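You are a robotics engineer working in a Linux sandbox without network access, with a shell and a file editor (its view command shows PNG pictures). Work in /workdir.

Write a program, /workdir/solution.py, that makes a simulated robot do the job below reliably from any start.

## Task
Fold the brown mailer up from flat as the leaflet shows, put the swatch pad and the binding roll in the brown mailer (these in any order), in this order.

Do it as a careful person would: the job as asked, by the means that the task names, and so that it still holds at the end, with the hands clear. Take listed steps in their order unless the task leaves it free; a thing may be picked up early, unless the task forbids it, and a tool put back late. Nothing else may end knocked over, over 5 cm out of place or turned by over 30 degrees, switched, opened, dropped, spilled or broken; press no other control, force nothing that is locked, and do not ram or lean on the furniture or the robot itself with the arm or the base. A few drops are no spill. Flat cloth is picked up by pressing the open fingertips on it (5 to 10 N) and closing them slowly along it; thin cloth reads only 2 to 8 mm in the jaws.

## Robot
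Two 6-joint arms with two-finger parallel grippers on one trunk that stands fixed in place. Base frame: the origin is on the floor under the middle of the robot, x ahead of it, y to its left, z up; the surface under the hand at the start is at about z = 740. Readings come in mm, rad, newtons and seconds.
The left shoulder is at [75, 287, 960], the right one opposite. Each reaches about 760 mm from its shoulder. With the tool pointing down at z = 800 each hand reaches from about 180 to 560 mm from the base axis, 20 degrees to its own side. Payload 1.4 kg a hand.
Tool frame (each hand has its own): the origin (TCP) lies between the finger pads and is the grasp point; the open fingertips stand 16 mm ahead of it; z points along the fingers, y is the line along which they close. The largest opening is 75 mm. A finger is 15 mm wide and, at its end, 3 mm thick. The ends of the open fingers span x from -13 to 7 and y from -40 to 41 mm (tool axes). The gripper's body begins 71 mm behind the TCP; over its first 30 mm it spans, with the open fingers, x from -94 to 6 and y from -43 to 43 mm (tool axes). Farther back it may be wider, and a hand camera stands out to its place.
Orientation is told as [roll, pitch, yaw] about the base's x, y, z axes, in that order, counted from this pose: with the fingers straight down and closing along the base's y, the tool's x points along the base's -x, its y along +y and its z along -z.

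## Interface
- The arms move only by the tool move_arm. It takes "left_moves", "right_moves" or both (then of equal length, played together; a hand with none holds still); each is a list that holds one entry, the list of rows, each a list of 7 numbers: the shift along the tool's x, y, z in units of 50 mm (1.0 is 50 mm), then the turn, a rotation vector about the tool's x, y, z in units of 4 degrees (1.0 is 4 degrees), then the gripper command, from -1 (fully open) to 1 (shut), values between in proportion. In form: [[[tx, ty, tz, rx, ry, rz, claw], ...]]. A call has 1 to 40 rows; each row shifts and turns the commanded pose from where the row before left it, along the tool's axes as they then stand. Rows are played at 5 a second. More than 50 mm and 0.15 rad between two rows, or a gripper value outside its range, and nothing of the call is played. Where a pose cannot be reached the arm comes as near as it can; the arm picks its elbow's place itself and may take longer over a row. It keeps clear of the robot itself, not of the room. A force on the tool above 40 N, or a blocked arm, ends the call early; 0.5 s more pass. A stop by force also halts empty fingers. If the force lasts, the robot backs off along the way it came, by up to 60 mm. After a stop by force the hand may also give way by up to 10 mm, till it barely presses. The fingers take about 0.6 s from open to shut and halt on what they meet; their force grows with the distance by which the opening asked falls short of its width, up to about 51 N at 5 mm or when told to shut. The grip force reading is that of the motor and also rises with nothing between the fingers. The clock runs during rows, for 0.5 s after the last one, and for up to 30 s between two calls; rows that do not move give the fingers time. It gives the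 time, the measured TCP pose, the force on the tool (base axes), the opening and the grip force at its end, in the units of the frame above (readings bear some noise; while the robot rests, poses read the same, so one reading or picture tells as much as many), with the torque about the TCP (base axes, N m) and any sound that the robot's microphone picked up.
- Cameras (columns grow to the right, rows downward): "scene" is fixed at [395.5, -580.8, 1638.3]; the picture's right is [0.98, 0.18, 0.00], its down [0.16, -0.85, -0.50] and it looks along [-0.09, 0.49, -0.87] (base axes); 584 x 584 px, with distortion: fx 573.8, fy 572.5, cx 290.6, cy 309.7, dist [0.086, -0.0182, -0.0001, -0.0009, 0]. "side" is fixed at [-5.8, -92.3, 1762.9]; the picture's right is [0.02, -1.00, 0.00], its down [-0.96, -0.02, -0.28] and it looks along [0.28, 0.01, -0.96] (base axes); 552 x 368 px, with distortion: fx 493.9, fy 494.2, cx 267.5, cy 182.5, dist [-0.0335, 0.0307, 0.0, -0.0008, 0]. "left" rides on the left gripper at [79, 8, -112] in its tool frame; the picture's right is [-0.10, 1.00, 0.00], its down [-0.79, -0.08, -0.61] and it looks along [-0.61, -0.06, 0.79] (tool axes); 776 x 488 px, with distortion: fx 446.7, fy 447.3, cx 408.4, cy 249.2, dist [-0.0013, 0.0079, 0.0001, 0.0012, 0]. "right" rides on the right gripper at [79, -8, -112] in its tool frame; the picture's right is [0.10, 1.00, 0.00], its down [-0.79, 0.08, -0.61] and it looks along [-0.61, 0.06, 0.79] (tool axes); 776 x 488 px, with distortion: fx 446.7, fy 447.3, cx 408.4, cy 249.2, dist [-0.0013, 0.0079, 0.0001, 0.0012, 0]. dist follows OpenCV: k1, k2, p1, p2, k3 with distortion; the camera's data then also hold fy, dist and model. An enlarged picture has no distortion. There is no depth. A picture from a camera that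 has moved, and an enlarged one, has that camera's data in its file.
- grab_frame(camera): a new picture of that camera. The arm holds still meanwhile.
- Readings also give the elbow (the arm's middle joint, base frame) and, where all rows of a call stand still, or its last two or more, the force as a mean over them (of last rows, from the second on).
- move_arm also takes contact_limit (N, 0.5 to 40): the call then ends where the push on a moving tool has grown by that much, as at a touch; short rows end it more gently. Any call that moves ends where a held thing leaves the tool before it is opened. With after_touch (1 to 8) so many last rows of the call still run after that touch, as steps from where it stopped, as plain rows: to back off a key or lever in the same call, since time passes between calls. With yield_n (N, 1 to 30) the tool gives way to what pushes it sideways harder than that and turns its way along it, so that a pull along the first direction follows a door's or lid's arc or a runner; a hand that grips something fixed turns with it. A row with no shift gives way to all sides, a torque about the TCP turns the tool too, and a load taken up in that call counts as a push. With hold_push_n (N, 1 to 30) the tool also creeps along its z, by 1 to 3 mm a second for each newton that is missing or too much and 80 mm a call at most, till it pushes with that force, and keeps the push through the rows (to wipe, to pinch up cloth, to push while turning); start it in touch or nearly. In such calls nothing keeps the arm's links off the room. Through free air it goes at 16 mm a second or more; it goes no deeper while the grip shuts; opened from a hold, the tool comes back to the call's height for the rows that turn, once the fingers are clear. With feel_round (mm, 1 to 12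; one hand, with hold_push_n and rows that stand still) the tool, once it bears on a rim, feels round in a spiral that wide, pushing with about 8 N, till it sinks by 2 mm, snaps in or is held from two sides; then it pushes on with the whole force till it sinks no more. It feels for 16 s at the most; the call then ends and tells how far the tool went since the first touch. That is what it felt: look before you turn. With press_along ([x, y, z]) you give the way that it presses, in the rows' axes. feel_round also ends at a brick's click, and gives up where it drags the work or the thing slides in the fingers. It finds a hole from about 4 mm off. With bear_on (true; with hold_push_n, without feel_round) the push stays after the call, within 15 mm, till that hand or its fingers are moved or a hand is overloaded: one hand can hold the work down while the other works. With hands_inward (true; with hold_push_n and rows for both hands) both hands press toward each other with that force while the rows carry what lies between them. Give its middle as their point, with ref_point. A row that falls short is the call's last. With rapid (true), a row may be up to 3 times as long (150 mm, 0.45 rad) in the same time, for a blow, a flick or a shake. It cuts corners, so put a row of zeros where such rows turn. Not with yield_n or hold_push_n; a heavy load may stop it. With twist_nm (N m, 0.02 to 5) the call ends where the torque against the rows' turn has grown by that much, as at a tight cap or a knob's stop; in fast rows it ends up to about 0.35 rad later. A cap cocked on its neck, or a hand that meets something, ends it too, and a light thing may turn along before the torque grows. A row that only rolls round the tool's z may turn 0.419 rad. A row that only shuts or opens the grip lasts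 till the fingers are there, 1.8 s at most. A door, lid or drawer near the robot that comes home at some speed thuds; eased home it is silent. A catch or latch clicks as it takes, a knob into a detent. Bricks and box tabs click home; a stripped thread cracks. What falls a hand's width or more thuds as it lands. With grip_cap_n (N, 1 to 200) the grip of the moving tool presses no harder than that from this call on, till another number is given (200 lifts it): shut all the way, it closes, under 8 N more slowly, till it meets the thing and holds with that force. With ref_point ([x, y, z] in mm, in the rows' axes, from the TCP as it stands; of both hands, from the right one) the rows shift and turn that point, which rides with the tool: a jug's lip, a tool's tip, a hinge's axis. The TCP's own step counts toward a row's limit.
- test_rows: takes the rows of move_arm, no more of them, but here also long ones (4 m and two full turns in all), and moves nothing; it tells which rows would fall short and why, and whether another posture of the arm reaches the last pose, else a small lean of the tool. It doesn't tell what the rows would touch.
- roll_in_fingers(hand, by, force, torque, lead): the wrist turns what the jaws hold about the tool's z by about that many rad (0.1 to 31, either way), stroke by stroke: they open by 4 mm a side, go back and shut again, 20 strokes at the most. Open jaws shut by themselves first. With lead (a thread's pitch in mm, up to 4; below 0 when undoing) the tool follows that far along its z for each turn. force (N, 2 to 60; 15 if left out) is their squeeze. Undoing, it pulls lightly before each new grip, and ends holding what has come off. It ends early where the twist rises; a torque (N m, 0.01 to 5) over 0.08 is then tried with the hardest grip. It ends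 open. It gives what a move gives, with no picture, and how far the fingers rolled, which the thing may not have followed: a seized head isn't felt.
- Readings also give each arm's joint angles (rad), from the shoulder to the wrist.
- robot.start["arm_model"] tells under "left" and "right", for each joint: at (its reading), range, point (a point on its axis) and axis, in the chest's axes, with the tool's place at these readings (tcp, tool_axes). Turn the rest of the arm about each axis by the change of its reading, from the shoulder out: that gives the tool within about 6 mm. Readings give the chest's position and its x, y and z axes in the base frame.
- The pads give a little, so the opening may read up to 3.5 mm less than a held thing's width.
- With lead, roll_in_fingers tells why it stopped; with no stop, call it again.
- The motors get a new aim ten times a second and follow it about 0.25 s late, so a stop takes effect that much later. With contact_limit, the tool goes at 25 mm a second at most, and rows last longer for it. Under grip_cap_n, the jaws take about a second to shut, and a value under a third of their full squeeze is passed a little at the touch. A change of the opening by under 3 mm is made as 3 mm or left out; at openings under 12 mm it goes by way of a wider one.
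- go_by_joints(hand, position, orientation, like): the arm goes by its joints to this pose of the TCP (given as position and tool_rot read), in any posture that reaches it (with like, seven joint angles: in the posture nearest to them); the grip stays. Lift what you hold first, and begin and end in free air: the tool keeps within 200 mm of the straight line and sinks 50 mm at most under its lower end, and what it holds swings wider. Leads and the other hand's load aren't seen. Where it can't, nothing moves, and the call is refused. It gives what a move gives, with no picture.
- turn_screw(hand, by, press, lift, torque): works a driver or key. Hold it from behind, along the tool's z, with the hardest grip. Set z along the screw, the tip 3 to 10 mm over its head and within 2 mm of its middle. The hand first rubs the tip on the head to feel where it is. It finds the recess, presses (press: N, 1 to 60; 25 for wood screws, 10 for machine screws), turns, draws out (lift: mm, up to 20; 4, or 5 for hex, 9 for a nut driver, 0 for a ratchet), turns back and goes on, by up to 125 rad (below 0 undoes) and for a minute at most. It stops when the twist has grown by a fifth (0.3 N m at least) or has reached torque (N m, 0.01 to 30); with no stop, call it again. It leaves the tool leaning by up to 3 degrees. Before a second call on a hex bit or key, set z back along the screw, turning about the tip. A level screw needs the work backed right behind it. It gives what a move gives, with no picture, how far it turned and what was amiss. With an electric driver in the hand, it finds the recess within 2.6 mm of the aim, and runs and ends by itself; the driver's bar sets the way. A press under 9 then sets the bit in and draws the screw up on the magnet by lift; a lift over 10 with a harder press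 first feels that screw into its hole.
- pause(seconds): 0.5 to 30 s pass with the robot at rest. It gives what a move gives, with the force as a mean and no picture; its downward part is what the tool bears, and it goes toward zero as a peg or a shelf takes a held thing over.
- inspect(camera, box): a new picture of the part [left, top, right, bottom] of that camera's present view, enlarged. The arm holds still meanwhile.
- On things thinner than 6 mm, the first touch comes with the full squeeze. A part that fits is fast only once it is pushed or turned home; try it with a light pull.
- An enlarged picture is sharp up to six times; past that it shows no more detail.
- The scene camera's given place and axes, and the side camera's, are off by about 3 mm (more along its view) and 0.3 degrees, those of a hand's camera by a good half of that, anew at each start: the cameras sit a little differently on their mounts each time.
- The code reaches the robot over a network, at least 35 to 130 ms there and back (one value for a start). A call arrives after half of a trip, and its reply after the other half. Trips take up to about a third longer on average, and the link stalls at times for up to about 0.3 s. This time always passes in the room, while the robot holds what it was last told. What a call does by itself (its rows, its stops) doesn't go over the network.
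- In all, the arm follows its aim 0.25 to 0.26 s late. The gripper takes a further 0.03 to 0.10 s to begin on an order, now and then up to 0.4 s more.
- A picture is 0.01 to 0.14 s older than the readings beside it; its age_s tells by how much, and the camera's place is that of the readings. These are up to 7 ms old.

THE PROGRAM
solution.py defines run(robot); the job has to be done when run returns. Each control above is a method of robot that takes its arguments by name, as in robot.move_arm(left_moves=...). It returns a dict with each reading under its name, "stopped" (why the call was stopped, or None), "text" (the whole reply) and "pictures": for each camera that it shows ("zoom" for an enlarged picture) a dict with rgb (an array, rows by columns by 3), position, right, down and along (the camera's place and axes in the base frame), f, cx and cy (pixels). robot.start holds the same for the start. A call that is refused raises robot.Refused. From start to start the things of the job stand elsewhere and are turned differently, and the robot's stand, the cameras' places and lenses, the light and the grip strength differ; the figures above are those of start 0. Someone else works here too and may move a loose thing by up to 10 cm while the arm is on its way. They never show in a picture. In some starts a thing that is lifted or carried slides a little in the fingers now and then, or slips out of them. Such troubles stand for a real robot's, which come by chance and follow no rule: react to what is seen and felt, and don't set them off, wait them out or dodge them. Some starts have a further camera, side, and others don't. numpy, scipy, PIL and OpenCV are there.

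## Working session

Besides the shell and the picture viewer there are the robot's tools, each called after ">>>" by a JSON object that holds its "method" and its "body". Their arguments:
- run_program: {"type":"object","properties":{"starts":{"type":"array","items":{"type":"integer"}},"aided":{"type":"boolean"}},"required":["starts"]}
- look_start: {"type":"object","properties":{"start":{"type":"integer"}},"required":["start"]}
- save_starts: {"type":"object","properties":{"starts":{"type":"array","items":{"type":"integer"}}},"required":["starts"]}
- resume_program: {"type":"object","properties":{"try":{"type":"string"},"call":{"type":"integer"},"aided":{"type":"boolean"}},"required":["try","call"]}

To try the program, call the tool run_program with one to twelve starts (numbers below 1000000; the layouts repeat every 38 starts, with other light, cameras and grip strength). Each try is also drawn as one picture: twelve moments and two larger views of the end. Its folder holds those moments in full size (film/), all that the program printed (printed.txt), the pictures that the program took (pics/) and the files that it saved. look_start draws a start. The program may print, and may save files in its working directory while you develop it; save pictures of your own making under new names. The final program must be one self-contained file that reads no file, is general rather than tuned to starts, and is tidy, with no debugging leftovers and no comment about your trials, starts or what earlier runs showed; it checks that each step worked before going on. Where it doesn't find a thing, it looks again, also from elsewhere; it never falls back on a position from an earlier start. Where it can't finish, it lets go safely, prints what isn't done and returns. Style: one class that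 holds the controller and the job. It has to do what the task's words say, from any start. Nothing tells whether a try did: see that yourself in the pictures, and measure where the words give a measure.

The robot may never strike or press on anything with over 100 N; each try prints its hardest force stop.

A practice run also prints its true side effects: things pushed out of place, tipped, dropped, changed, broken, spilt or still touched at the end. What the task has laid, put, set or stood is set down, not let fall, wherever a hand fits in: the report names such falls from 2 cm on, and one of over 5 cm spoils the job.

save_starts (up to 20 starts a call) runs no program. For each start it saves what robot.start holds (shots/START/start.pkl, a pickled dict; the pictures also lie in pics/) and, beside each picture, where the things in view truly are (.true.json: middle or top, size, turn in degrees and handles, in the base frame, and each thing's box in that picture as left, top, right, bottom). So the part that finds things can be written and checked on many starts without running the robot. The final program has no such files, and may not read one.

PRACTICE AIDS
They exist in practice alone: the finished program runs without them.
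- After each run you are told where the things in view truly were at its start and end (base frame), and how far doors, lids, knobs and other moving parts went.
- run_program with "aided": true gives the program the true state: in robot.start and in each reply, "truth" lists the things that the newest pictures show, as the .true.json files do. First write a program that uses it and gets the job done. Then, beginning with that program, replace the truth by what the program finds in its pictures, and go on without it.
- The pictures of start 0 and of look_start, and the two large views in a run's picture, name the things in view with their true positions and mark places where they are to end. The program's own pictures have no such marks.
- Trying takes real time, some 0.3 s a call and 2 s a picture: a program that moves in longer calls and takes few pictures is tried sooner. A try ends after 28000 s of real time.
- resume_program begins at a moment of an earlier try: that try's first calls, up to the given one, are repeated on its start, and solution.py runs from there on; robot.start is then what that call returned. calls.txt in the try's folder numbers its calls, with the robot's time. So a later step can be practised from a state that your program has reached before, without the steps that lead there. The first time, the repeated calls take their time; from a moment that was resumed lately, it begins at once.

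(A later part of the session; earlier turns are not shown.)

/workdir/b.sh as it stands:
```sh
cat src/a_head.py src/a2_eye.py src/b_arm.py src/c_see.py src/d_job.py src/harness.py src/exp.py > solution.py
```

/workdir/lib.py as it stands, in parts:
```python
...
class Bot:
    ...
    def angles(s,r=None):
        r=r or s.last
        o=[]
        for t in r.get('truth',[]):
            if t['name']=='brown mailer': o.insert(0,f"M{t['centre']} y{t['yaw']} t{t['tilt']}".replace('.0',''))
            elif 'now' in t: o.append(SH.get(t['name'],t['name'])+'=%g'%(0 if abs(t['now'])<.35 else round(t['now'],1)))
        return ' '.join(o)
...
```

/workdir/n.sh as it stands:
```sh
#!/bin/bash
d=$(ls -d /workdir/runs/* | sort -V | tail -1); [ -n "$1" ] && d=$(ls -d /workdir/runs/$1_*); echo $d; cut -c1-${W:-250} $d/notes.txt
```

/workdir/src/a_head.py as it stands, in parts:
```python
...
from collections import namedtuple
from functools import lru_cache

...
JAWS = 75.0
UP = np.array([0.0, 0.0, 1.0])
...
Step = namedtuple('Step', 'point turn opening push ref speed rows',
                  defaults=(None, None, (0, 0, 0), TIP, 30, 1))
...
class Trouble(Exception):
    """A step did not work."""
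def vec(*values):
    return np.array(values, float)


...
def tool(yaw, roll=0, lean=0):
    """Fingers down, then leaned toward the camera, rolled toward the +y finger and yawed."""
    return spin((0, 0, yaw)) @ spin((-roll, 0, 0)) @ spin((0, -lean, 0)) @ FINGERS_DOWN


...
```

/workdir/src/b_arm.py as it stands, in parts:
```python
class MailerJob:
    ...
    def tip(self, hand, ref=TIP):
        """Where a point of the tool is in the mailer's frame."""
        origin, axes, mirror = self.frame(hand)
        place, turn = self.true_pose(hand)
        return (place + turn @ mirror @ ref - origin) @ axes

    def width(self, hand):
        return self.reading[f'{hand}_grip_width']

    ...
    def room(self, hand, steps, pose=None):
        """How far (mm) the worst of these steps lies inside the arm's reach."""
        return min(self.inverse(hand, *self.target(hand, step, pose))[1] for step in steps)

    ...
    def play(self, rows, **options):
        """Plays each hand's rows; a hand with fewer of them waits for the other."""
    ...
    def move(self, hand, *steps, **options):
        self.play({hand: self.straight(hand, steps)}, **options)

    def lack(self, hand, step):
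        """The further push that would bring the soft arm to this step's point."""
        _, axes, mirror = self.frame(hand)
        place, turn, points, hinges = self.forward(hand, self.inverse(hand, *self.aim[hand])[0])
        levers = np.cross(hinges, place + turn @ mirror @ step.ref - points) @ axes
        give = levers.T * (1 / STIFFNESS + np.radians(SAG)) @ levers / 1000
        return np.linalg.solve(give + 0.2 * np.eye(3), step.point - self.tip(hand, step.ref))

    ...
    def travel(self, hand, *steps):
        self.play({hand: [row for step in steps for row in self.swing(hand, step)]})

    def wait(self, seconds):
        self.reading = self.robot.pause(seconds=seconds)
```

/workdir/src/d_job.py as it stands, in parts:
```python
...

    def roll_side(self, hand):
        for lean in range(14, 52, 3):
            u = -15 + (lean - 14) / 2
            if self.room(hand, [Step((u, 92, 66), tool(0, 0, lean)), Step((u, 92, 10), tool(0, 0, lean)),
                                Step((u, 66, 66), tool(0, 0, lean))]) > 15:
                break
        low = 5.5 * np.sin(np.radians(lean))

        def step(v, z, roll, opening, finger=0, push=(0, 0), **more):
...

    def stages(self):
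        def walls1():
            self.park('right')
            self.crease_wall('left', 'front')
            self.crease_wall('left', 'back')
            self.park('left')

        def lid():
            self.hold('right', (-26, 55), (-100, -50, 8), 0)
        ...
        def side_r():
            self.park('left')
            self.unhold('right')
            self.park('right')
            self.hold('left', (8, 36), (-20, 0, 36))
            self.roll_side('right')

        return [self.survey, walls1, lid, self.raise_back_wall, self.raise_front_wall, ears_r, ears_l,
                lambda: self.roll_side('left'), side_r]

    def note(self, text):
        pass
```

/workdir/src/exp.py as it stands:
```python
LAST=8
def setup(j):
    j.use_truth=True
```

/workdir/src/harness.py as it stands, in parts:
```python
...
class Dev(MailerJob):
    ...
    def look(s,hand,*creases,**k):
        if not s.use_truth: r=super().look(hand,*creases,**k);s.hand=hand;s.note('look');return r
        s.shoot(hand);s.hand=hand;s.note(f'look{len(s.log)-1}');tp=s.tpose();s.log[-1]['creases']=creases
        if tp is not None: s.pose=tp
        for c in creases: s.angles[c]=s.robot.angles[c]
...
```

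```bash
cd /workdir; python3 - <<'E'
s=open('src/d_job.py').read()
a=s.index("    def roll_side");b=s.index("    def stages")
s=s[:a]+'''    def side_step(self, hand, v, z, roll, opening, finger=0, push=(0, 0), **more):
        """A step across a side wall, with the least lean toward the robot that the reach allows."""
        for lean in range(14, 52, 3):
            u = -15 + (lean - 14) / 2
            if self.room(hand, [Step((u, *spot), tool(0, 0, lean))
                                for spot in ((92, 66), (92, 10), (66, 66))]) > 15:
                break
        return Step(vec(u, v, z + 5.5 * np.sin(np.radians(lean))), tool(0, roll, lean), opening,
                    vec(0, *push), (0, finger * opening / 2, 16), **more)

    def roll_side(self, hand):
        step = partial(self.side_step, hand)
        self.travel(hand, step(225, 90, 12, JAWS, 1))
        self.look(hand)
        table = self.land(hand, step(232, 0, 12, JAWS, 1), grip_cap_n=200)
        self.note(f'table {table:.1f}')
        self.move(hand, step(232, table, 12, JAWS, 1, (0, -3)),
                  step(225, table, 12, JAWS, 1, (-9, -3), speed=2))
        self.note('rim')
        arc = [(np.cos(angle), np.sin(angle)) for angle in np.radians((6, 14, 22, 30, 38, 44))]
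        self.move(hand, *(step(164 + 60 * c, table + 60 * s, 12, JAWS, 1,
                               (-9 * c - 3 * s, 3 * c - 9 * s)) for c, s in arc))
        self.note('lift')
        self.wait(3)
        self.note('held')
        self.move(hand, step(236, 30, 30, JAWS, 1, speed=8))
        self.angles[f'{hand} inner'] = 5
        self.look(hand, f'{hand} inner')
        self.move(hand, step(234, 10, 38, JAWS, 1), step(232, table + 1, 38, JAWS, 1, (0, -2), speed=3),
                  step(218, table + 1, 38, JAWS, 1, (-3, -2), speed=3))
        self.note('under')
        for v, z, opening in ((208, 15, 75), (184, 42, 75), (160, 56, 75), (125, 78, 70), (100, 94, 60),
                              (80, 91, 55), (68, 80, 48), (62, 68, 44)):
            self.move(hand, step(v, z, 38, opening, 1, speed=8))
            self.note(f'{v},{z}')
            if v == 160:
                self.look(hand)
        self.move(hand, step(62, 68, 38, 14, 1, rows=5), step(62, 67, 0, 14, -1), step(62, 66, 0, 62, -1, rows=8))
        self.note('open')
        for v, z, opening in ((62, 54, 60), (62, 42, 56), (68, 32, 48), (78, 24, 36), (88, 22, 25)):
            self.move(hand, step(v, z, 0, opening, -1, speed=6))
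            self.note(f'{v},{z}')
        clicks = self.clicks
        self.grip(hand, 0)
        self.note('pinch')
        for attempt in range(3):
            self.move(hand, Step(self.tip(hand), rows=2))
            self.grip(hand, 20)
            self.note('slack')
            self.move(hand, step(100, 11, 0, 20, speed=5), step(100, 11, 0, 20, rows=2))
            self.note('low')
            self.grip(hand, 0)
            self.note('pinch')
            self.move(hand, Step(self.tip(hand), push=-24 * UP, rows=5))
            self.note('slide')
            if self.clicks >= clicks + 2:
                break
        self.move(hand, Step(self.tip(hand), rows=3))
        self.grip(hand, 26)
        self.note('let go')
        self.move(hand, step(100, 78, 0, 26))
        self.grip(hand, 0)
        self.land(hand, step(99, 62, 0, 0))
        self.note('on')
        for force in (14, 22):
            self.move(hand, Step(self.tip(hand), push=-force * UP, rows=3))
            self.note(f'press{force}')
        self.move(hand, step(99.5, 66, 0, 0, rows=3), step(130, 130, 10, 0))
        self.angles.update({f'{hand} {part}': 90 for part in ('outer', 'top', 'inner')})
        self.look(hand)

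'''+s[b:]
open('src/d_job.py','w').write(s)
s=open('src/b_arm.py').read()
s=s.replace('''    def lack(self''','''    def grip(self, hand, opening, **options):
        """Opens or shuts the fingers in one go, with the arm held still."""
        self.opening[hand] = opening
        self.play({hand: [[0] * 6 + [1 - 2 * opening / JAWS]] * 4}, **options)

    def land(self, hand, step, **options):
        """Lowers the tool onto what lies at a step, and tells how much higher it was met."""
        self.move(hand, step._replace(point=step.point + 9 * UP),
                  step._replace(push=-3 * UP, speed=2.5), step._replace(push=-3 * UP), **options)
        return self.tip(hand, step.ref)[2] - step.point[2]

    def lack(self''')
open('src/b_arm.py','w').write(s)
s=open('src/a_head.py').read()
s=s.replace("import lru_cache","import lru_cache, partial")
open('src/a_head.py','w').write(s)
E
sh b.sh;  python3 smoke.py 81 7
cat > r.sh <<'E'
#!/bin/bash
W=${W:-140} ./n.sh $1
E
```

```text
ok 168 s, 4885 chars
resume 081_start25 [['181', '367.4']]
```

>>> {"method": "resume_program", "body": {"try": "078_start25", "call": 180, "aided": true}}

```text
start 25: the program ran to its end; ended at 535 s after 106 calls; force stops 0; side effects: mailer is still touched; picture: runs/083_start25/film.png
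truly, at the start (base frame, mm): brown mailer middle [410.0, 125.0, 741.0], turned -78.0 degrees; swatch pad middle [557.0, -105.0, 752.0], turned 164.0 degrees; brown mailer inside top [414.0, 126.0, 743.0], turned -78.0 degrees; binding roll middle [386.0, -208.0, 756.0], turned 56.0 degrees; brown mailer left outer wall middle [382.0, 254.0, 741.0], turned to 0.0 degrees (shut 90.0, open 0.0); brown mailer left wall top middle [375.0, 286.0, 741.0], turned to 0.0 degrees (shut 90.0, open 0.0); brown mailer left front ear middle [293.0, 231.0, 741.0], turned to 0.0 degrees (shut 90.0, open 0.0); brown mailer left back ear middle [472.0, 270.0, 741.0], turned to 0.0 degrees (shut 90.0, open 0.0); brown mailer left inner wall middle [368.0, 317.0, 741.0], turned to 0.0 degrees (shut 90.0, open 0.0); brown mailer front wall middle [320.0, 105.0, 741.0], turned to 0.0 degrees (shut 90.0, open 0.0); brown mailer right inner wall middle [452.0, -67.0, 741.0], turned to 0.0 degrees (shut 90.0, open 0.0); brown mailer back wall middle [501.0, 145.0, 741.0], turned to 0.0 degrees (shut 90.0, open 0.0); brown mailer right front ear middle [348.0, -20.0, 741.0], turned to -0.0 degrees (shut 90.0, open 0.0); brown mailer right wall top middle [445.0, -36.0, 741.0], turned to 0.0 degrees (shut 90.0, open 0.0); brown mailer right outer wall middle [439.0, -5.0, 741.0], turned to 0.0 degrees (shut 90.0, open 0.0); brown mailer left lid wing middle [568.0, 276.0, 741.0], turned to 0.0 degrees (shut 90.0, open 0.0)
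truly, at the end (base frame, mm): brown mailer middle [422.0, 124.0, 741.0], turned -77.0 degrees; swatch pad middle [567.0, -109.0, 752.0], turned 161.0 degrees; brown mailer inside top [426.0, 125.0, 743.0], turned -77.0 degrees; binding roll middle [386.0, -208.0, 756.0], turned 56.0 degrees; brown mailer left back ear middle [436.0, 229.0, 771.0], turned to 90.5 degrees (shut 90.0, open 0.0); brown mailer left front ear middle [364.0, 214.0, 770.0], turned to 88.1 degrees (shut 90.0, open 0.0); brown mailer front wall middle [359.0, 109.0, 770.0], turned to 88.7 degrees (shut 90.0, open 0.0); brown mailer back wall middle [486.0, 138.0, 771.0], turned to 86.4 degrees (shut 90.0, open 0.0); brown mailer left outer wall middle [393.0, 252.0, 749.0], turned to 15.7 degrees (shut 90.0, open 0.0); brown mailer right inner wall middle [456.0, -27.0, 789.0], turned to 16.5 degrees (shut 90.0, open 0.0); brown mailer right lid wing middle [525.0, 31.0, 862.0], turned to -0.0 degrees (shut 90.0, open 0.0); brown mailer left inner wall middle [389.0, 268.0, 790.0], turned to 26.2 degrees (shut 90.0, open 0.0); brown mailer right front ear middle [409.0, 17.0, 770.0], turned to 87.1 degrees (shut 90.0, open 0.0); brown mailer left wall top middle [386.0, 279.0, 761.0], turned to 72.6 degrees (shut 90.0, open 0.0); brown mailer right back ear middle [481.0, 34.0, 771.0], turned to 89.3 degrees (shut 90.0, open 0.0); brown mailer right wall top middle [458.0, -32.0, 758.0], turned to 73.0 degrees (shut 90.0, open 0.0)
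truly, parts that move: brown mailer left outer wall turns from 90 (shut) to 0 (open) degrees: 0 at the start, 0 to 92.1 on the way, 15.7 at the end; brown mailer left wall top turns from 90 (shut) to 0 (open) degrees: 0 at the start, 0 to 139.7 on the way, 72.6 at the end; brown mailer left front ear turns from 90 (shut) to 0 (open) degrees: 0 at the start, 0 to 103.1 on the way, 88.1 at the end; brown mailer left back ear turns from 90 (shut) to 0 (open) degrees: 0 at the start, 0 to 107.6 on the way, 90.5 at the end; brown mailer left inner wall turns from 90 (shut) to 0 (open) degrees: 0 at the start, 0 to 27.4 on the way, 26.2 at the end; brown mailer front wall turns from 90 (shut) to 0 (open) degrees: 0 at the start, 0 to 92.1 on the way, 88.7 at the end; brown mailer right inner wall turns from 90 (shut) to 0 (open) degrees: 0 at the start, -0.1 to 31.8 on the way, 16.5 at the end; brown mailer back wall turns from 90 (shut) to 0 (open) degrees: 0 at the start, 0 to 86.4 on the way, 86.4 at the end
```

```bash
cd /workdir; W=150 ./n.sh
```

```text
/workdir/runs/083_start25
resumed /workdir/runs/082_start25/states.pkl 7
== stage 7 at 367.4
[370] look0: l(-15,187,99) e(0,-1,0) F(3,0,0) g75/0 Lfe=92 Lbe=92 front=81 back=83 Rfe=92 Rbe=90 lid=-7  
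[372] table 1.8: l(-17,196,11) e(-2,0,2) F(-2,-1,16) g75/0   
[374] rim: l(-17,191,11) e(-2,3,0) F(0,8,10) g75/0   
[376] lift: l(-16,175,51) e(-1,4,-2) F(0,9,5) g75/0 Lt=16 Li=27  
[380] held: l(-16,175,51) e(-1,4,-1) F(0,9,4) g75/0   
[381] look1: l(-15,204,49) e(0,0,-1) F(-1,0,1) g75/0 Lt=3 Li=11  
[384] under: l(-16,201,25) e(-1,12,-2) F(-4,17,29) g75/0   
[385] 208,15: l(-17,183,35) e(-2,5,-5) F(0,1,-2) g75/0 Lo=2 Lt=5 Li=13  
[387] 184,42: l(-14,158,63) e(1,3,-3) F(0,1,-2) g75/0 Lo=14 Lt=12 Li=22  
[388] 160,56: l(-14,137,76) e(1,6,-5) F(1,3,-1) g75/0 Lo=31 Li=19  
[388] look2: l(-14,137,76) e(1,6,-5) F(1,3,-1) g75/0   
[390] 125,78: l(-14,101,97) e(1,3,-4) F(1,1,-1) g72/1 Lo=67 Lt=8 Li=15  
[392] 100,94: l(-15,79,111) e(0,3,-2) F(0,1,0) g59/0 Lo=86  
[393] 80,91: l(-15,63,107) e(0,5,-3) F(0,3,2) g57/1 Lo=92 Lt=15 Lfe=99 Lbe=102 Li=23  
[395] 68,80: l(-16,53,94) e(-1,4,-2) F(1,3,3) g48/1 Lt=39 Lfe=103 Lbe=108 Li=27  
[396] 62,68: l(-15,47,82) e(0,2,-1) F(0,2,3) g44/0 Lt=62  
[401] open: l(-14,94,67) e(1,1,-1) F(-1,1,3) g62/0 Lo=36 Lt=80 Lfe=83 Lbe=92 Li=25  
[403] 62,54: l(-14,94,55) e(1,2,0) F(2,0,2) g59/1 Lo=28 Lt=97  
[404] 62,42: l(-15,96,43) e(0,6,0) F(0,1,4) g56/1 Lo=19 Lt=111 Lfe=93 front=85  
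[405] 68,32: l(-15,98,34) e(0,6,0) F(-1,2,4) g49/1 Lo=15 Lt=125 Lfe=102 Lbe=101  
[406] 78,24: l(-15,102,26) e(0,6,0) F(-1,1,4) g36/1 Lo=9 Lt=136  
[407] 88,22: l(-14,104,24) e(1,4,0) F(0,1,3) g25/1 Lo=2 Lt=140 Lfe=98 Lbe=97 Li=23  
[409] pinch: l(-15,101,25) e(0,1,2) F(2,2,7) g2/52 Lo=15 Lt=73 Lfe=91 Lbe=92 Li=26 front=83  
[412] slack: l(-15,102,24) e(0,1,0) F(-1,1,0) g20/0   
[413] low: l(-16,100,12) e(-1,0,0) F(0,0,0) g20/0   
[415] pinch: l(-15,101,11) e(0,1,-1) F(-1,2,0) g2/52   
[417] slide: l(-13,101,8) e(2,-1,-3) F(4,-1,18) g2/52 front=88  
[420] slack: l(-12,97,8) e(1,-4,-1) F(0,-1,0) g20/0   
[421] low: l(-15,99,11) e(0,-1,-2) F(1,0,-1) g20/0   
[422] pinch: l(-15,101,11) e(0,1,-1) F(1,0,0) g2/52   
[424] slide: l(-13,101,8) e(2,0,-3) F(3,2,17) g2/52 front=92  
[427] slack: l(-12,97,9) e(1,-3,0) F(0,0,0) g20/0 front=89 M[ 0.7  1.5 -0.2] 
[428] low: l(-15,99,11) e(0,-1,-1) F(2,0,-2) g20/0  M[ 0.7  1.6 -0.2] 
[430] pinch: l(-14,101,11) e(1,1,-1) F(2,1,0) g2/52  M[ 0.8  1.5 -0.2] 
[432] slide: l(-12,101,9) e(2,0,-2) F(0,0,23) g2/52 front=92  
[435] let go: l(-12,99,9) e(0,-2,0) F(0,0,1) g26/0 Lo=12 front=89 M[ 0.9  1.5 -0.2] 
[440] on: l(-18,100,62) e(-3,1,-2) F(0,1,0) g0/39 Lo=15 M[ 0.9  1.6 -0.2] 
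[441] press14: l(-17,102,57) e(0,2,-5) F(0,1,5) g0/39 Lfe=89 front=92 M[ 0.9  1.6 -0.2] 
[442] press22: l(-17,103,56) e(0,2,-1) F(0,1,25) g0/39  M[ 0.9  1.6 -0.2] 
[444] look3: l(-14,130,129) e(1,0,-2) F(1,-1,0) g0/39 front=89 M[ 0.9  1.6 -0.2] 
== stage 8 at 444.1
[448] unhold: r(-16,52,93) e(0,1,0) F(2,-2,-1) g50/0   
[452] look4: l(-22,47,89) e(0,1,0) F(0,1,1) g50/0   
[456] hold: l(14,34,9) e(1,0,-1) F(-4,1,25) g50/0  M[ 4.  -1.6 -0.3] 
[457] look5: r(-16,190,99) e(-1,2,0) F(4,-1,0) g75/0  M[ 3.9 -1.5 -0.3] 
[460] table 0.4: r(-17,198,9) e(-2,2,0) F(-2,1,5) g75/0   
[462] rim: r(-17,191,9) e(-2,3,0) F(-2,10,4) g75/1   
[463] lift: r(-18,168,49) e(-3,-2,-2) F(1,4,0) g75/1 Ri=29 Rt=17 Ro=5  
[467] held: r(-19,158,51) e(-4,-13,0) F(-1,2,1) g75/0 Ro=12  
[468] look6: r(-15,205,51) e(0,1,1) F(-1,0,0) g75/0 Ri=13 Rt=5 Ro=0  
[472] under: r(-18,186,27) e(-3,-2,1) F(2,1,2) g75/0   
[473] 208,15: r(-16,181,37) e(-1,3,-2) F(-3,0,0) g75/0 Ro=3  
[474] 184,42: r(-16,159,63) e(-1,5,-3) F(0,2,-2) g75/0 Ri=23 Rt=13 Ro=13  
[476] 160,56: r(-14,140,74) e(1,9,-6) F(0,4,-1) g75/0 Ro=27  
[476] look7: r(-14,140,74) e(1,9,-6) F(0,4,-1) g75/0   
[478] 125,78: r(-14,103,98) e(1,6,-3) F(4,1,0) g72/0 Ri=16 Rt=9 Ro=64  
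[480] 100,94: r(-15,80,113) e(0,3,-1) F(-1,1,-1) g59/0 Ro=83  
[481] 80,91: r(-14,63,108) e(1,4,-1) F(-3,2,0) g56/1 Ri=23 Rt=14 Ro=90  
[482] 68,80: r(-14,53,97) e(1,4,1) F(0,3,3) g48/0 Ri=30 Rt=32  
[483] 62,68: r(-15,48,85) e(0,3,2) F(-2,2,3) g45/0 Rt=53  
[488] open: r(-14,95,68) e(1,2,1) F(2,-1,2) g62/0 Ri=23 Rt=76 Ro=38  
[489] 62,54: r(-15,95,58) e(0,3,3) F(2,-1,3) g62/0 Rt=88 Ro=31  
[491] 62,42: r(-16,98,47) e(-1,8,4) F(-3,2,5) g56/1 Ri=25 back=85 Rt=102 Ro=23 Rbe=88  
[492] 68,32: r(-15,100,37) e(0,8,3) F(-1,1,3) g48/1 Rfe=100 Rt=118 Ro=18 Rbe=99  
[493] 78,24: r(-16,103,28) e(-1,7,2) F(0,1,4) g36/1 Rfe=102 Rt=130 Ro=12 Rbe=101  
[494] 88,22: r(-15,106,24) e(0,6,1) F(2,1,2) g25/1 Ri=23 Rfe=94 Rt=136 Ro=2 Rbe=94  
[500] pinch: r(-14,102,27) e(1,1,4) F(1,-1,4) g2/52 front=85 Ri=32 Rfe=91 Rt=121 Rbe=90  
[502] slack: r(-13,101,27) e(1,-1,0) F(0,0,0) g20/0 Ri=17 Rt=73 Ro=13  
[504] low: r(-15,101,13) e(0,1,1) F(-1,1,1) g20/0   
[506] pinch: r(-15,101,13) e(0,1,1) F(-2,1,0) g2/52   
[508] slide: r(-12,100,8) e(3,-1,-5) F(3,-2,18) g2/52 front=92 Rfe=89  
[510] slack: r(-12,102,8) e(0,2,0) F(1,-1,-2) g20/0 front=89  
[512] low: r(-14,102,12) e(1,2,-1) F(2,-1,-1) g20/0   
[513] pinch: r(-14,101,11) e(1,1,-1) F(1,-1,-1) g2/52   
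[515] slide: r(-13,101,9) e(2,0,-3) F(-2,0,22) g2/52 front=92  
[518] slack: r(-12,103,8) e(0,2,0) F(1,-1,-1) g20/0 front=89  
[519] low: r(-14,102,12) e(1,2,-1) F(3,0,0) g20/0   
[521] pinch: r(-15,101,12) e(0,1,0) F(1,0,0) g2/52   
[523] slide: r(-14,101,9) e(1,0,-3) F(-1,-1,22) g2/52 front=92  
[526] let go: r(-12,103,8) e(1,2,0) F(0,-1,0) g26/0 front=89  
[530] on: r(-18,103,61) e(-3,4,-3) F(1,-1,1) g0/39   
[532] press14: r(-26,111,51) e(-8,8,-9) F(0,0,1) g0/39 Rfe=87  
[533] press22: r(-47,127,34) e(-21,16,-17) F(2,-1,-1) g0/39   
[535] look8: r(-14,132,131) e(1,2,0) F(3,-2,0) g0/40   
== stage 9 at 534.9
```

```bash
cd /workdir; python3 - <<'E'
s=open('src/d_job.py').read()
s=s.replace("""step(234, 10, 38, JAWS, 1), step(232, table + 1, 38, JAWS, 1, (0, -2), speed=3),
                  step(218, table + 1, 38, JAWS, 1, (-3, -2), speed=3))""","""step(236, 12, 38, JAWS, 1), step(232, table + 4.5, 38, JAWS, 1, speed=3),
                  step(216, table + 4.5, 38, JAWS, 1, (-2, 0), speed=4))""")
s=s.replace("""        self.move(hand, step(62, 68, 38, 14, 1, rows=5), step(62, 67, 0, 14, -1), step(62, 66, 0, 62, -1, rows=8))
""","""        self.move(hand, step(62, 68, 38, 13, 1, rows=5), step(62, 68, 0, 13, 1), step(60, 65, -12, 13, -1, rows=3))
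        self.note('over')
        self.move(hand, step(60, 64, -12, 62, -1, rows=8), step(60, 64, -12, 62, -1, rows=2))
""")
s=s.replace("""        for v, z, opening in ((62, 54, 60), (62, 42, 56), (68, 32, 48), (78, 24, 36), (88, 22, 25)):""","""        for v, z, opening in ((62, 54, 58), (62, 42, 54), (68, 32, 46), (78, 24, 35), (88, 22, 25)):""")
open('src/d_job.py','w').write(s)
E
sh b.sh; python3 dry.py "[(410,125,12),(378,-22,8),(400,240,15)]"; python3 smoke.py 81 7
```

```text
(410, 125, 12) 464 raise_back_wall<raise_back_wall l card 12 [152,153,122]F; roll_side<roll_side l hands 10 [-15,66,68]M; roll_side<side_r r hands 7 [-15,-66,68]M; roll_side<side_r r ik 10 [-15,-66,68]M
(378, -22, 8) 465 raise_back_wall<raise_back_wall l card 11 [152,153,121]F; roll_side<roll_side l hands 10 [-15,66,68]M; roll_side<side_r r hands 8 [-15,-66,68]M
the right hand cannot reach [403. 178. 823.] roll_side<side_r
(400, 240, 15) 417 raise_back_wall<raise_back_wall l card 11 [149,153,121]F; roll_side<roll_side l hands 10 [-15,66,68]M; roll_side<side_r r hands 15 [-4,-45,85]M; roll_side<side_r r ik 6 [-5,-59,71]M
ok 171 s, 4993 chars
resume 081_start25 [['181', '367.4']]
```

>>> {"method": "resume_program", "body": {"try": "078_start25", "call": 180, "aided": true}}

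```text
start 25: the program ran to its end; ended at 497 s after 77 calls; force stops 0; side effects: mailer is still touched; mailer right inner is still touched; picture: runs/084_start25/film.png
truly, at the start (base frame, mm): brown mailer middle [410.0, 125.0, 741.0], turned -78.0 degrees; swatch pad middle [557.0, -105.0, 752.0], turned 164.0 degrees; brown mailer inside top [414.0, 126.0, 743.0], turned -78.0 degrees; binding roll middle [386.0, -208.0, 756.0], turned 56.0 degrees; brown mailer left outer wall middle [382.0, 254.0, 741.0], turned to 0.0 degrees (shut 90.0, open 0.0); brown mailer left wall top middle [375.0, 286.0, 741.0], turned to 0.0 degrees (shut 90.0, open 0.0); brown mailer left front ear middle [293.0, 231.0, 741.0], turned to 0.0 degrees (shut 90.0, open 0.0); brown mailer left back ear middle [472.0, 270.0, 741.0], turned to 0.0 degrees (shut 90.0, open 0.0); brown mailer left inner wall middle [368.0, 317.0, 741.0], turned to 0.0 degrees (shut 90.0, open 0.0); brown mailer front wall middle [320.0, 105.0, 741.0], turned to 0.0 degrees (shut 90.0, open 0.0); brown mailer right inner wall middle [452.0, -67.0, 741.0], turned to 0.0 degrees (shut 90.0, open 0.0); brown mailer back wall middle [501.0, 145.0, 741.0], turned to 0.0 degrees (shut 90.0, open 0.0); brown mailer right front ear middle [348.0, -20.0, 741.0], turned to -0.0 degrees (shut 90.0, open 0.0); brown mailer right wall top middle [445.0, -36.0, 741.0], turned to 0.0 degrees (shut 90.0, open 0.0); brown mailer right outer wall middle [439.0, -5.0, 741.0], turned to 0.0 degrees (shut 90.0, open 0.0); brown mailer left lid wing middle [568.0, 276.0, 741.0], turned to 0.0 degrees (shut 90.0, open 0.0)
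truly, at the end (base frame, mm): brown mailer middle [421.0, 124.0, 741.0], turned -77.0 degrees; swatch pad middle [568.0, -109.0, 752.0], turned 161.0 degrees; brown mailer inside top [425.0, 125.0, 743.0], turned -77.0 degrees; binding roll middle [386.0, -208.0, 756.0], turned 56.0 degrees; brown mailer right inner wall middle [439.0, 47.0, 807.0], turned to 74.6 degrees (shut 90.0, open 0.0); brown mailer right wall top middle [445.0, 18.0, 803.0], turned to 18.3 degrees (shut 90.0, open 0.0); brown mailer left back ear middle [434.0, 229.0, 770.0], turned to 90.4 degrees (shut 90.0, open 0.0); brown mailer left front ear middle [363.0, 213.0, 770.0], turned to 90.4 degrees (shut 90.0, open 0.0); brown mailer back wall middle [484.0, 138.0, 771.0], turned to 88.6 degrees (shut 90.0, open 0.0); brown mailer front wall middle [358.0, 109.0, 770.0], turned to 88.7 degrees (shut 90.0, open 0.0); brown mailer right front ear middle [408.0, 19.0, 770.0], turned to 91.9 degrees (shut 90.0, open 0.0); brown mailer right outer wall middle [445.0, 20.0, 771.0], turned to 84.0 degrees (shut 90.0, open 0.0); brown mailer right back ear middle [479.0, 35.0, 770.0], turned to 89.8 degrees (shut 90.0, open 0.0); brown mailer left outer wall middle [391.0, 253.0, 747.0], turned to 10.3 degrees (shut 90.0, open 0.0); brown mailer left inner wall middle [388.0, 265.0, 783.0], turned to 32.5 degrees (shut 90.0, open 0.0); brown mailer lid middle [494.0, 141.0, 861.0], turned to -7.0 degrees (shut 90.0, open 0.0)
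truly, parts that move: brown mailer left outer wall turns from 90 (shut) to 0 (open) degrees: 0 at the start, -3.5 to 92 on the way, 10.3 at the end; brown mailer left wall top turns from 90 (shut) to 0 (open) degrees: 0 at the start, 0 to 143.9 on the way, 80.2 at the end; brown mailer left front ear turns from 90 (shut) to 0 (open) degrees: 0 at the start, 0 to 102.5 on the way, 90.4 at the end; brown mailer left back ear turns from 90 (shut) to 0 (open) degrees: 0 at the start, 0 to 107.3 on the way, 90.4 at the end; brown mailer left inner wall turns from 90 (shut) to 0 (open) degrees: 0 at the start, 0 to 57.4 on the way, 32.5 at the end; brown mailer front wall turns from 90 (shut) to 0 (open) degrees: 0 at the start, 0 to 92.1 on the way, 88.7 at the end; brown mailer right inner wall turns from 90 (shut) to 0 (open) degrees: 0 at the start, 0 to 74.6 on the way, 74.6 at the end; brown mailer back wall turns from 90 (shut) to 0 (open) degrees: 0 at the start, 0 to 89 on the way, 88.6 at the end
```

```bash
cd /workdir; W=150 ./n.sh
```

```text
/workdir/runs/084_start25
resumed /workdir/runs/083_start25/states.pkl 7
== stage 7 at 367.4
[370] look0: l(-15,188,99) e(0,-1,-1) F(2,0,0) g75/0 Lfe=92 Lbe=92 front=81 back=83 Rfe=92 Rbe=90 lid=-7  
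[372] table 1.8: l(-16,196,11) e(-1,0,2) F(-2,-1,16) g75/0   
[374] rim: l(-16,191,11) e(-1,2,0) F(0,8,6) g75/0   
[376] lift: l(-16,175,51) e(-1,5,-2) F(0,9,5) g75/0 Lt=16 Li=27  
[380] held: l(-16,175,51) e(-1,4,-2) F(0,9,4) g75/0   
[381] look1: l(-15,204,49) e(0,0,-1) F(-2,0,1) g75/0 Lt=3 Li=11  
[384] under: l(-17,184,31) e(-2,-2,1) F(1,2,-1) g75/0   
[385] 208,15: l(-16,180,38) e(-1,1,-2) F(1,1,-1) g75/0 Lo=4 Lt=5 Li=14  
[387] 184,42: l(-14,157,63) e(1,3,-3) F(0,2,-2) g75/0 Lo=14 Lt=12 Li=22  
[388] 160,56: l(-14,137,75) e(1,6,-5) F(1,3,0) g75/0 Lo=31 Li=19  
[388] look2: l(-14,137,75) e(1,6,-5) F(1,3,0) g75/0 Lt=11  
[390] 125,78: l(-15,101,97) e(0,4,-4) F(-2,1,-1) g72/1 Lo=67 Lt=7 Li=15  
[392] 100,94: l(-14,78,112) e(1,2,-2) F(-2,1,-1) g59/0 Lo=86  
[393] 80,91: l(-15,62,107) e(0,4,-3) F(-2,3,2) g57/0 Lo=92 Lt=15 Lfe=99 Lbe=102 Li=24  
[394] 68,80: l(-15,53,95) e(0,4,-1) F(0,3,3) g48/0 Lt=39 Lfe=102 Lbe=107 Li=27  
[396] 62,68: l(-14,47,82) e(1,2,0) F(-1,1,3) g44/0 Lt=61 Li=26  
[400] over: l(-14,65,69) e(1,-1,1) F(-2,2,2) g13/0 Lo=73 Lt=77 Lfe=92 Lbe=92  
[402] open: l(-16,93,71) e(-1,2,-1) F(0,0,1) g62/1 Lo=50 Lt=62 Li=18  
[403] 62,54: l(-17,97,55) e(-2,6,0) F(2,-1,3) g59/0 Lo=36 Lt=93 Li=23  
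[405] 62,42: l(-17,104,44) e(-2,15,1) F(0,3,8) g54/2 Lo=25 Lt=105 Lfe=90 Li=20 front=86  
[406] 68,32: l(-17,107,33) e(-2,16,0) F(0,4,5) g46/2 Lo=18 Lt=122 Lfe=102 Lbe=102 back=85  
[407] 78,24: l(-17,108,25) e(-2,12,0) F(1,2,4) g35/1 Lo=7 Lt=135 Lfe=98 Lbe=98  
[408] 88,22: l(-17,109,23) e(-2,8,0) F(1,0,4) g26/2 Lo=-0 Lt=139 Lfe=93 Lbe=93  
[414] pinch: l(-17,108,26) e(-2,8,2) F(-2,0,15) g16/52 Lo=-3 Lt=142 Lfe=90 Li=18  
[417] slack: l(-17,109,26) e(0,1,0) F(1,-2,3) g21/2 Lo=-0 Lt=140 Lfe=92 front=84  
[419] low: l(-18,106,19) e(-3,6,7) F(-3,1,29) g23/13 Lt=144 Lfe=96 Lbe=96 front=88  
[425] pinch: l(-15,101,17) e(0,1,4) F(-1,1,19) g2/53 Lt=107 Lfe=92 Lbe=92 Li=57 front=92  
[427] slide: l(-16,101,16) e(-1,0,-1) F(0,1,27) g2/52   
[430] slack: l(-13,94,18) e(3,-7,2) F(1,-1,2) g20/0 Li=55 front=89  
[431] low: l(-13,93,14) e(2,-7,1) F(0,-2,2) g20/0 Lt=112  
[433] pinch: l(-12,100,12) e(3,0,0) F(0,1,3) g2/52 Lt=107 Li=51  
[434] slide: l(-11,100,10) e(1,0,-2) F(2,0,20) g2/52 Li=53 front=92 back=87  
[437] slack: l(-10,93,10) e(1,-6,0) F(-1,-2,2) g20/0 Lt=105 front=90  
[439] low: l(-10,94,13) e(5,-6,1) F(1,-1,1) g20/0 Li=51  
[440] pinch: l(-11,100,12) e(4,0,0) F(2,1,2) g2/52 Lo=10 Lt=85 Li=35  
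[442] slide: l(-9,100,10) e(2,0,-2) F(-1,1,22) g2/52 front=92 back=89  
[445] let go: l(-9,100,9) e(0,0,-1) F(-2,0,1) g26/0 Lo=4 Lt=81 front=89  
[450] on: l(-17,100,61) e(-2,1,-2) F(0,1,1) g0/39 Lo=10 Li=32  
[451] press14: l(-18,102,57) e(0,2,-5) F(0,2,5) g0/39 front=92  
[452] press22: l(-18,103,55) e(0,1,-1) F(0,1,23) g0/39   
[454] look3: l(-15,132,129) e(0,2,-2) F(1,-1,-1) g0/39 front=89  
== stage 8 at 454.4
[459] unhold: r(-16,50,92) e(-1,0,-1) F(3,-2,-2) g50/0   
[462] look4: l(-22,47,88) e(0,1,-2) F(-1,1,1) g50/0   
[466] hold: l(14,36,8) e(1,1,0) F(-4,2,25) g50/0  M[ 4.7 -1.1 -0.3] 
[468] look5: r(-15,189,100) e(0,1,1) F(1,-1,0) g75/0  M[ 4.8 -1.2 -0.3] 
[470] table 0.6: r(-17,198,10) e(-2,3,1) F(2,-1,6) g75/0   
[472] rim: r(-17,191,10) e(-2,3,0) F(-2,9,1) g75/1   
[474] lift: r(-18,167,50) e(-3,-3,-1) F(1,4,1) g75/1 Ri=32 Rt=17 Ro=4  
[478] held: r(-19,156,53) e(-4,-15,2) F(0,2,1) g75/1 Ri=40 Rt=14 Ro=9  
[479] look6: r(-14,205,50) e(1,1,0) F(-2,0,1) g75/0 Ri=19 Rt=5 Ro=0  
[482] under: r(-16,184,32) e(-1,-3,2) F(0,1,-1) g75/0   
[483] 208,15: r(-15,180,38) e(0,1,-1) F(4,1,-2) g75/0 Ro=2  
[484] 184,42: r(-15,158,63) e(0,4,-3) F(0,1,-1) g75/1 Ri=31 Rt=11 Ro=10  
[486] 160,56: r(-15,140,75) e(0,9,-5) F(3,4,-1) g75/1 Ri=45 Rt=18 Ro=17  
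[486] look7: r(-15,140,75) e(0,9,-5) F(3,4,-1) g75/1   
[488] 125,78: r(-14,103,97) e(1,6,-4) F(-1,2,2) g72/0 Ri=59 Ro=45  
[490] 100,94: r(-14,79,112) e(1,3,-2) F(3,1,0) g59/0 Ri=43 Rt=12 Ro=72  
[491] 80,91: r(-15,60,110) e(0,2,1) F(0,1,-1) g56/0 Ro=84  
[492] 68,80: r(-14,49,99) e(1,0,3) F(-2,1,2) g48/0 Ri=51 Rt=15 Ro=90  
[494] 62,68: r(-15,45,86) e(0,0,3) F(0,2,4) g45/0 Ri=65 Rt=20  
EXC Trouble a move ended early (right hand out of reach, approached as far as the arm can) ['side_r:978', 'roll_side:913', 'move:536', 'play:1055', 'p
[497] end: l(9,38,8) e(1,1,-1) F(-3,2,25) g50/0 Ri=75 Rt=18 Ro=84  
[497] end: r(-13,53,72) e(0,0,0) F(-2,1,2) g13/0   
```

```bash
cd /workdir; python3 - <<'E'
s=open('src/d_job.py').read()
a=s.index("    def roll_side");b=s.index("    def stages")
s=s[:a]+'''    def raise_side(self, hand):
        """Bends a side's rim up off the table, gets a finger under it and swings the side up."""
        step = partial(self.side_step, hand)
        self.travel(hand, step(225, 90, 12, JAWS, 1))
        self.look(hand)
        table = self.land(hand, step(232, 0, 12, JAWS, 1), grip_cap_n=200)
        self.move(hand, step(232, table, 12, JAWS, 1, (0, -3)),
                  step(225, table, 12, JAWS, 1, (-8, -3), speed=2))
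        self.note(f'rim {table:.1f}')
        arc = [(np.cos(angle), np.sin(angle)) for angle in np.radians((6, 14, 22, 30, 36, 41))]
        self.move(hand, *(step(164 + 60 * c, table + 60 * s, 12, JAWS, 1, (-7, 0)) for c, s in arc))
        self.note('lift')
        self.wait(3)
        self.move(hand, step(220, 38, 20, JAWS, 1, speed=8), step(240, 30, 38, JAWS, 1, speed=8))
        self.angles[f'{hand} inner'] = 5
        self.look(hand, f'{hand} inner')
        self.move(hand, step(236, 12, 38, JAWS, 1), step(232, table + 3.5, 38, JAWS, 1, speed=3),
                  step(217, table + 3.5, 38, JAWS, 1, (-2, 0), speed=4))
        self.note('under')
        for v, z in ((210, 16), (190, 42), (166, 62), (133, 79), (102, 88)):
            self.move(hand, step(v, z, 38, JAWS, 1, speed=8))
            self.note(f'{v},{z}')
        self.wait(5)
        self.move(hand, step(150, 78, 38, JAWS, 1, speed=12), step(215, 60, 38, JAWS, 1, speed=14),
                  step(235, 95, 38, JAWS, 1))
        self.angles.update({f'{hand} outer': 45, f'{hand} top': 4, f'{hand} inner': 6})
        self.look(hand, f'{hand} outer')

    def roll_side(self, hand):
        """Pushes the side upright, rolls its inner wall over the ears and clicks the tabs home."""
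        step = partial(self.side_step, hand)
        self.move(hand, step(235, 95, 45, 13, 1, rows=5), step(205, 55, 45, 13, -1))
        self.note('behind')
        # The inner fingertip's place, the tool's roll, the opening and the push.
        for v, z, roll, opening, *push in (
                (160, 64, 42, 13, -1, 0), (128, 82, 36, 13, -2, 0), (101, 89, 30, 13, -3, 0),
                (86, 85, 20, 13, -3, -2), (76, 77, 10, 13, -2, -3), (76, 77, 10, 42, -2, -3),
                (72, 71, 24, 40, -1, -3), (68, 59, 22, 41, 0, -3), (69, 43, 12, 38, 0, -3),
                (73, 30, 0, 34, 0, -2), (85, 23, 0, 24, 0, 0)):
            self.move(hand, step(v, z, roll, opening, -1, push, speed=7, rows=3))
            self.note(f'{v},{z}')
        clicks = self.clicks
        self.grip(hand, 0)
        self.note('pinch')
        if not 6 < self.width(hand) < 14:
            raise Trouble('the side is not between the fingers')
        for attempt in range(3):
            self.move(hand, Step(self.tip(hand), rows=2))
            self.grip(hand, 20)
            self.note('slack')
            self.move(hand, step(100, 11, 0, 20, speed=5), step(100, 11, 0, 20, rows=2))
            self.note('low')
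            self.grip(hand, 0)
            self.note('pinch')
            self.move(hand, Step(self.tip(hand), push=-24 * UP, rows=5))
            self.note('slide')
            if self.clicks >= clicks + 2:
                break
        self.move(hand, Step(self.tip(hand), rows=3))
        self.grip(hand, 26)
        self.note('let go')
        self.move(hand, step(100, 78, 0, 26))
        self.grip(hand, 0)
        self.land(hand, step(99, 62, 0, 0))
        self.note('on')
        for force in (14, 22):
            self.move(hand, Step(self.tip(hand), push=-force * UP, rows=3))
            self.note(f'press{force}')
        self.move(hand, step(99.5, 66, 0, 0, rows=3), step(130, 130, 10, 0))
        self.angles.update({f'{hand} {part}': 90 for part in ('outer', 'top', 'inner')})
        self.look(hand)

'''+s[b:]
s=s.replace("""            self.roll_side('right')
""","""            self.raise_side('right')
""").replace("lambda: self.roll_side('left'), side_r]","lambda: self.raise_side('left'), lambda: self.roll_side('left'), side_r, lambda: self.roll_side('right')]")
open('src/d_job.py','w').write(s)
E
sed -i 's/LAST=8/LAST=10/' src/exp.py; sh b.sh; python3 dry.py "[(410,125,12),(378,-22,8),(400,240,15)]"; python3 smoke.py 81 7
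```

```text
the side is not between the fingers roll_side<roll_side
(410, 125, 12) 356 raise_back_wall<raise_back_wall l card 12 [152,153,122]F
the side is not between the fingers roll_side<roll_side
(378, -22, 8) 357 raise_back_wall<raise_back_wall l card 11 [152,153,121]F
the side is not between the fingers roll_side<roll_side
(400, 240, 15) 357 raise_back_wall<raise_back_wall l card 11 [149,153,121]F
EXC Trouble the side is not between the fingers ['<lambda>:990', 'roll_side:931']
[419] end: l(-15,96,24) e(0,-1,-1) F(0,0,0) g0/10   
[419] end: r(10,41,10) e(-5,2,2) F(0,0,0) g50/10   

resume 081_start25 [['181', '367.4']]
```

>>> {"method": "resume_program", "body": {"try": "078_start25", "call": 180, "aided": true}}

```text
start 25: the program ran to its end; ended at 520 s after 92 calls; force stops 0; side effects: mailer is still touched; mailer right side is still touched; mailer right inner is still touched; mailer left inner is still touched; picture: runs/085_start25/film.png
truly, at the start (base frame, mm): brown mailer middle [410.0, 125.0, 741.0], turned -78.0 degrees; swatch pad middle [557.0, -105.0, 752.0], turned 164.0 degrees; brown mailer inside top [414.0, 126.0, 743.0], turned -78.0 degrees; binding roll middle [386.0, -208.0, 756.0], turned 56.0 degrees; brown mailer left outer wall middle [382.0, 254.0, 741.0], turned to 0.0 degrees (shut 90.0, open 0.0); brown mailer left wall top middle [375.0, 286.0, 741.0], turned to 0.0 degrees (shut 90.0, open 0.0); brown mailer left front ear middle [293.0, 231.0, 741.0], turned to 0.0 degrees (shut 90.0, open 0.0); brown mailer left back ear middle [472.0, 270.0, 741.0], turned to 0.0 degrees (shut 90.0, open 0.0); brown mailer left inner wall middle [368.0, 317.0, 741.0], turned to 0.0 degrees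 (shut 90.0, open 0.0); brown mailer front wall middle [320.0, 105.0, 741.0], turned to 0.0 degrees (shut 90.0, open 0.0); brown mailer right inner wall middle [452.0, -67.0, 741.0], turned to 0.0 degrees (shut 90.0, open 0.0); brown mailer back wall middle [501.0, 145.0, 741.0], turned to 0.0 degrees (shut 90.0, open 0.0); brown mailer right front ear middle [348.0, -20.0, 741.0], turned to -0.0 degrees (shut 90.0, open 0.0); brown mailer right wall top middle [445.0, -36.0, 741.0], turned to 0.0 degrees (shut 90.0, open 0.0); brown mailer right outer wall middle [439.0, -5.0, 741.0], turned to 0.0 degrees (shut 90.0, open 0.0); brown mailer left lid wing middle [568.0, 276.0, 741.0], turned to 0.0 degrees (shut 90.0, open 0.0)
truly, at the end (base frame, mm): brown mailer middle [417.0, 128.0, 741.0], turned -78.0 degrees; swatch pad middle [564.0, -107.0, 752.0], turned 162.0 degrees; brown mailer inside top [421.0, 128.0, 743.0], turned -78.0 degrees; binding roll middle [386.0, -208.0, 756.0], turned 56.0 degrees; brown mailer right front ear middle [403.0, 23.0, 770.0], turned to 90.7 degrees (shut 90.0, open 0.0); brown mailer right inner wall middle [437.0, 39.0, 773.0], turned to 91.7 degrees (shut 90.0, open 0.0); brown mailer right outer wall middle [439.0, 27.0, 771.0], turned to 89.9 degrees (shut 90.0, open 0.0); brown mailer right wall top middle [438.0, 30.0, 800.0], turned to 77.0 degrees (shut 90.0, open 0.0); brown mailer right back ear middle [475.0, 38.0, 771.0], turned to 89.6 degrees (shut 90.0, open 0.0); brown mailer back wall middle [482.0, 142.0, 771.0], turned to 86.2 degrees (shut 90.0, open 0.0); brown mailer front wall middle [354.0, 114.0, 770.0], turned to 88.0 degrees (shut 90.0, open 0.0); brown mailer left back ear middle [432.0, 233.0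, 771.0], turned to 90.1 degrees (shut 90.0, open 0.0); brown mailer left front ear middle [360.0, 217.0, 770.0], turned to 91.6 degrees (shut 90.0, open 0.0); brown mailer left outer wall middle [391.0, 248.0, 762.0], turned to 46.0 degrees (shut 90.0, open 0.0); brown mailer left inner wall middle [393.0, 241.0, 798.0], turned to 69.7 degrees (shut 90.0, open 0.0); brown mailer left wall top middle [387.0, 268.0, 787.0], turned to 48.1 degrees (shut 90.0, open 0.0)
truly, parts that move: brown mailer left outer wall turns from 90 (shut) to 0 (open) degrees: 0 at the start, 0 to 91.9 on the way, 46 at the end; brown mailer left wall top turns from 90 (shut) to 0 (open) degrees: 0 at the start, 0 to 88.2 on the way, 48.1 at the end; brown mailer left front ear turns from 90 (shut) to 0 (open) degrees: 0 at the start, 0 to 101.6 on the way, 91.6 at the end; brown mailer left back ear turns from 90 (shut) to 0 (open) degrees: 0 at the start, 0 to 106.1 on the way, 90.1 at the end; brown mailer left inner wall turns from 90 (shut) to 0 (open) degrees: 0 at the start, 0 to 111.2 on the way, 69.7 at the end; brown mailer front wall turns from 90 (shut) to 0 (open) degrees: 0 at the start, 0 to 88 on the way, 88 at the end; brown mailer right inner wall turns from 90 (shut) to 0 (open) degrees: 0 at the start, 0 to 91.7 on the way, 91.7 at the end; brown mailer back wall turns from 90 (shut) to 0 (open) degrees: 0 at the start, 0 to 86.2 on the way, 86.2 at the end
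```

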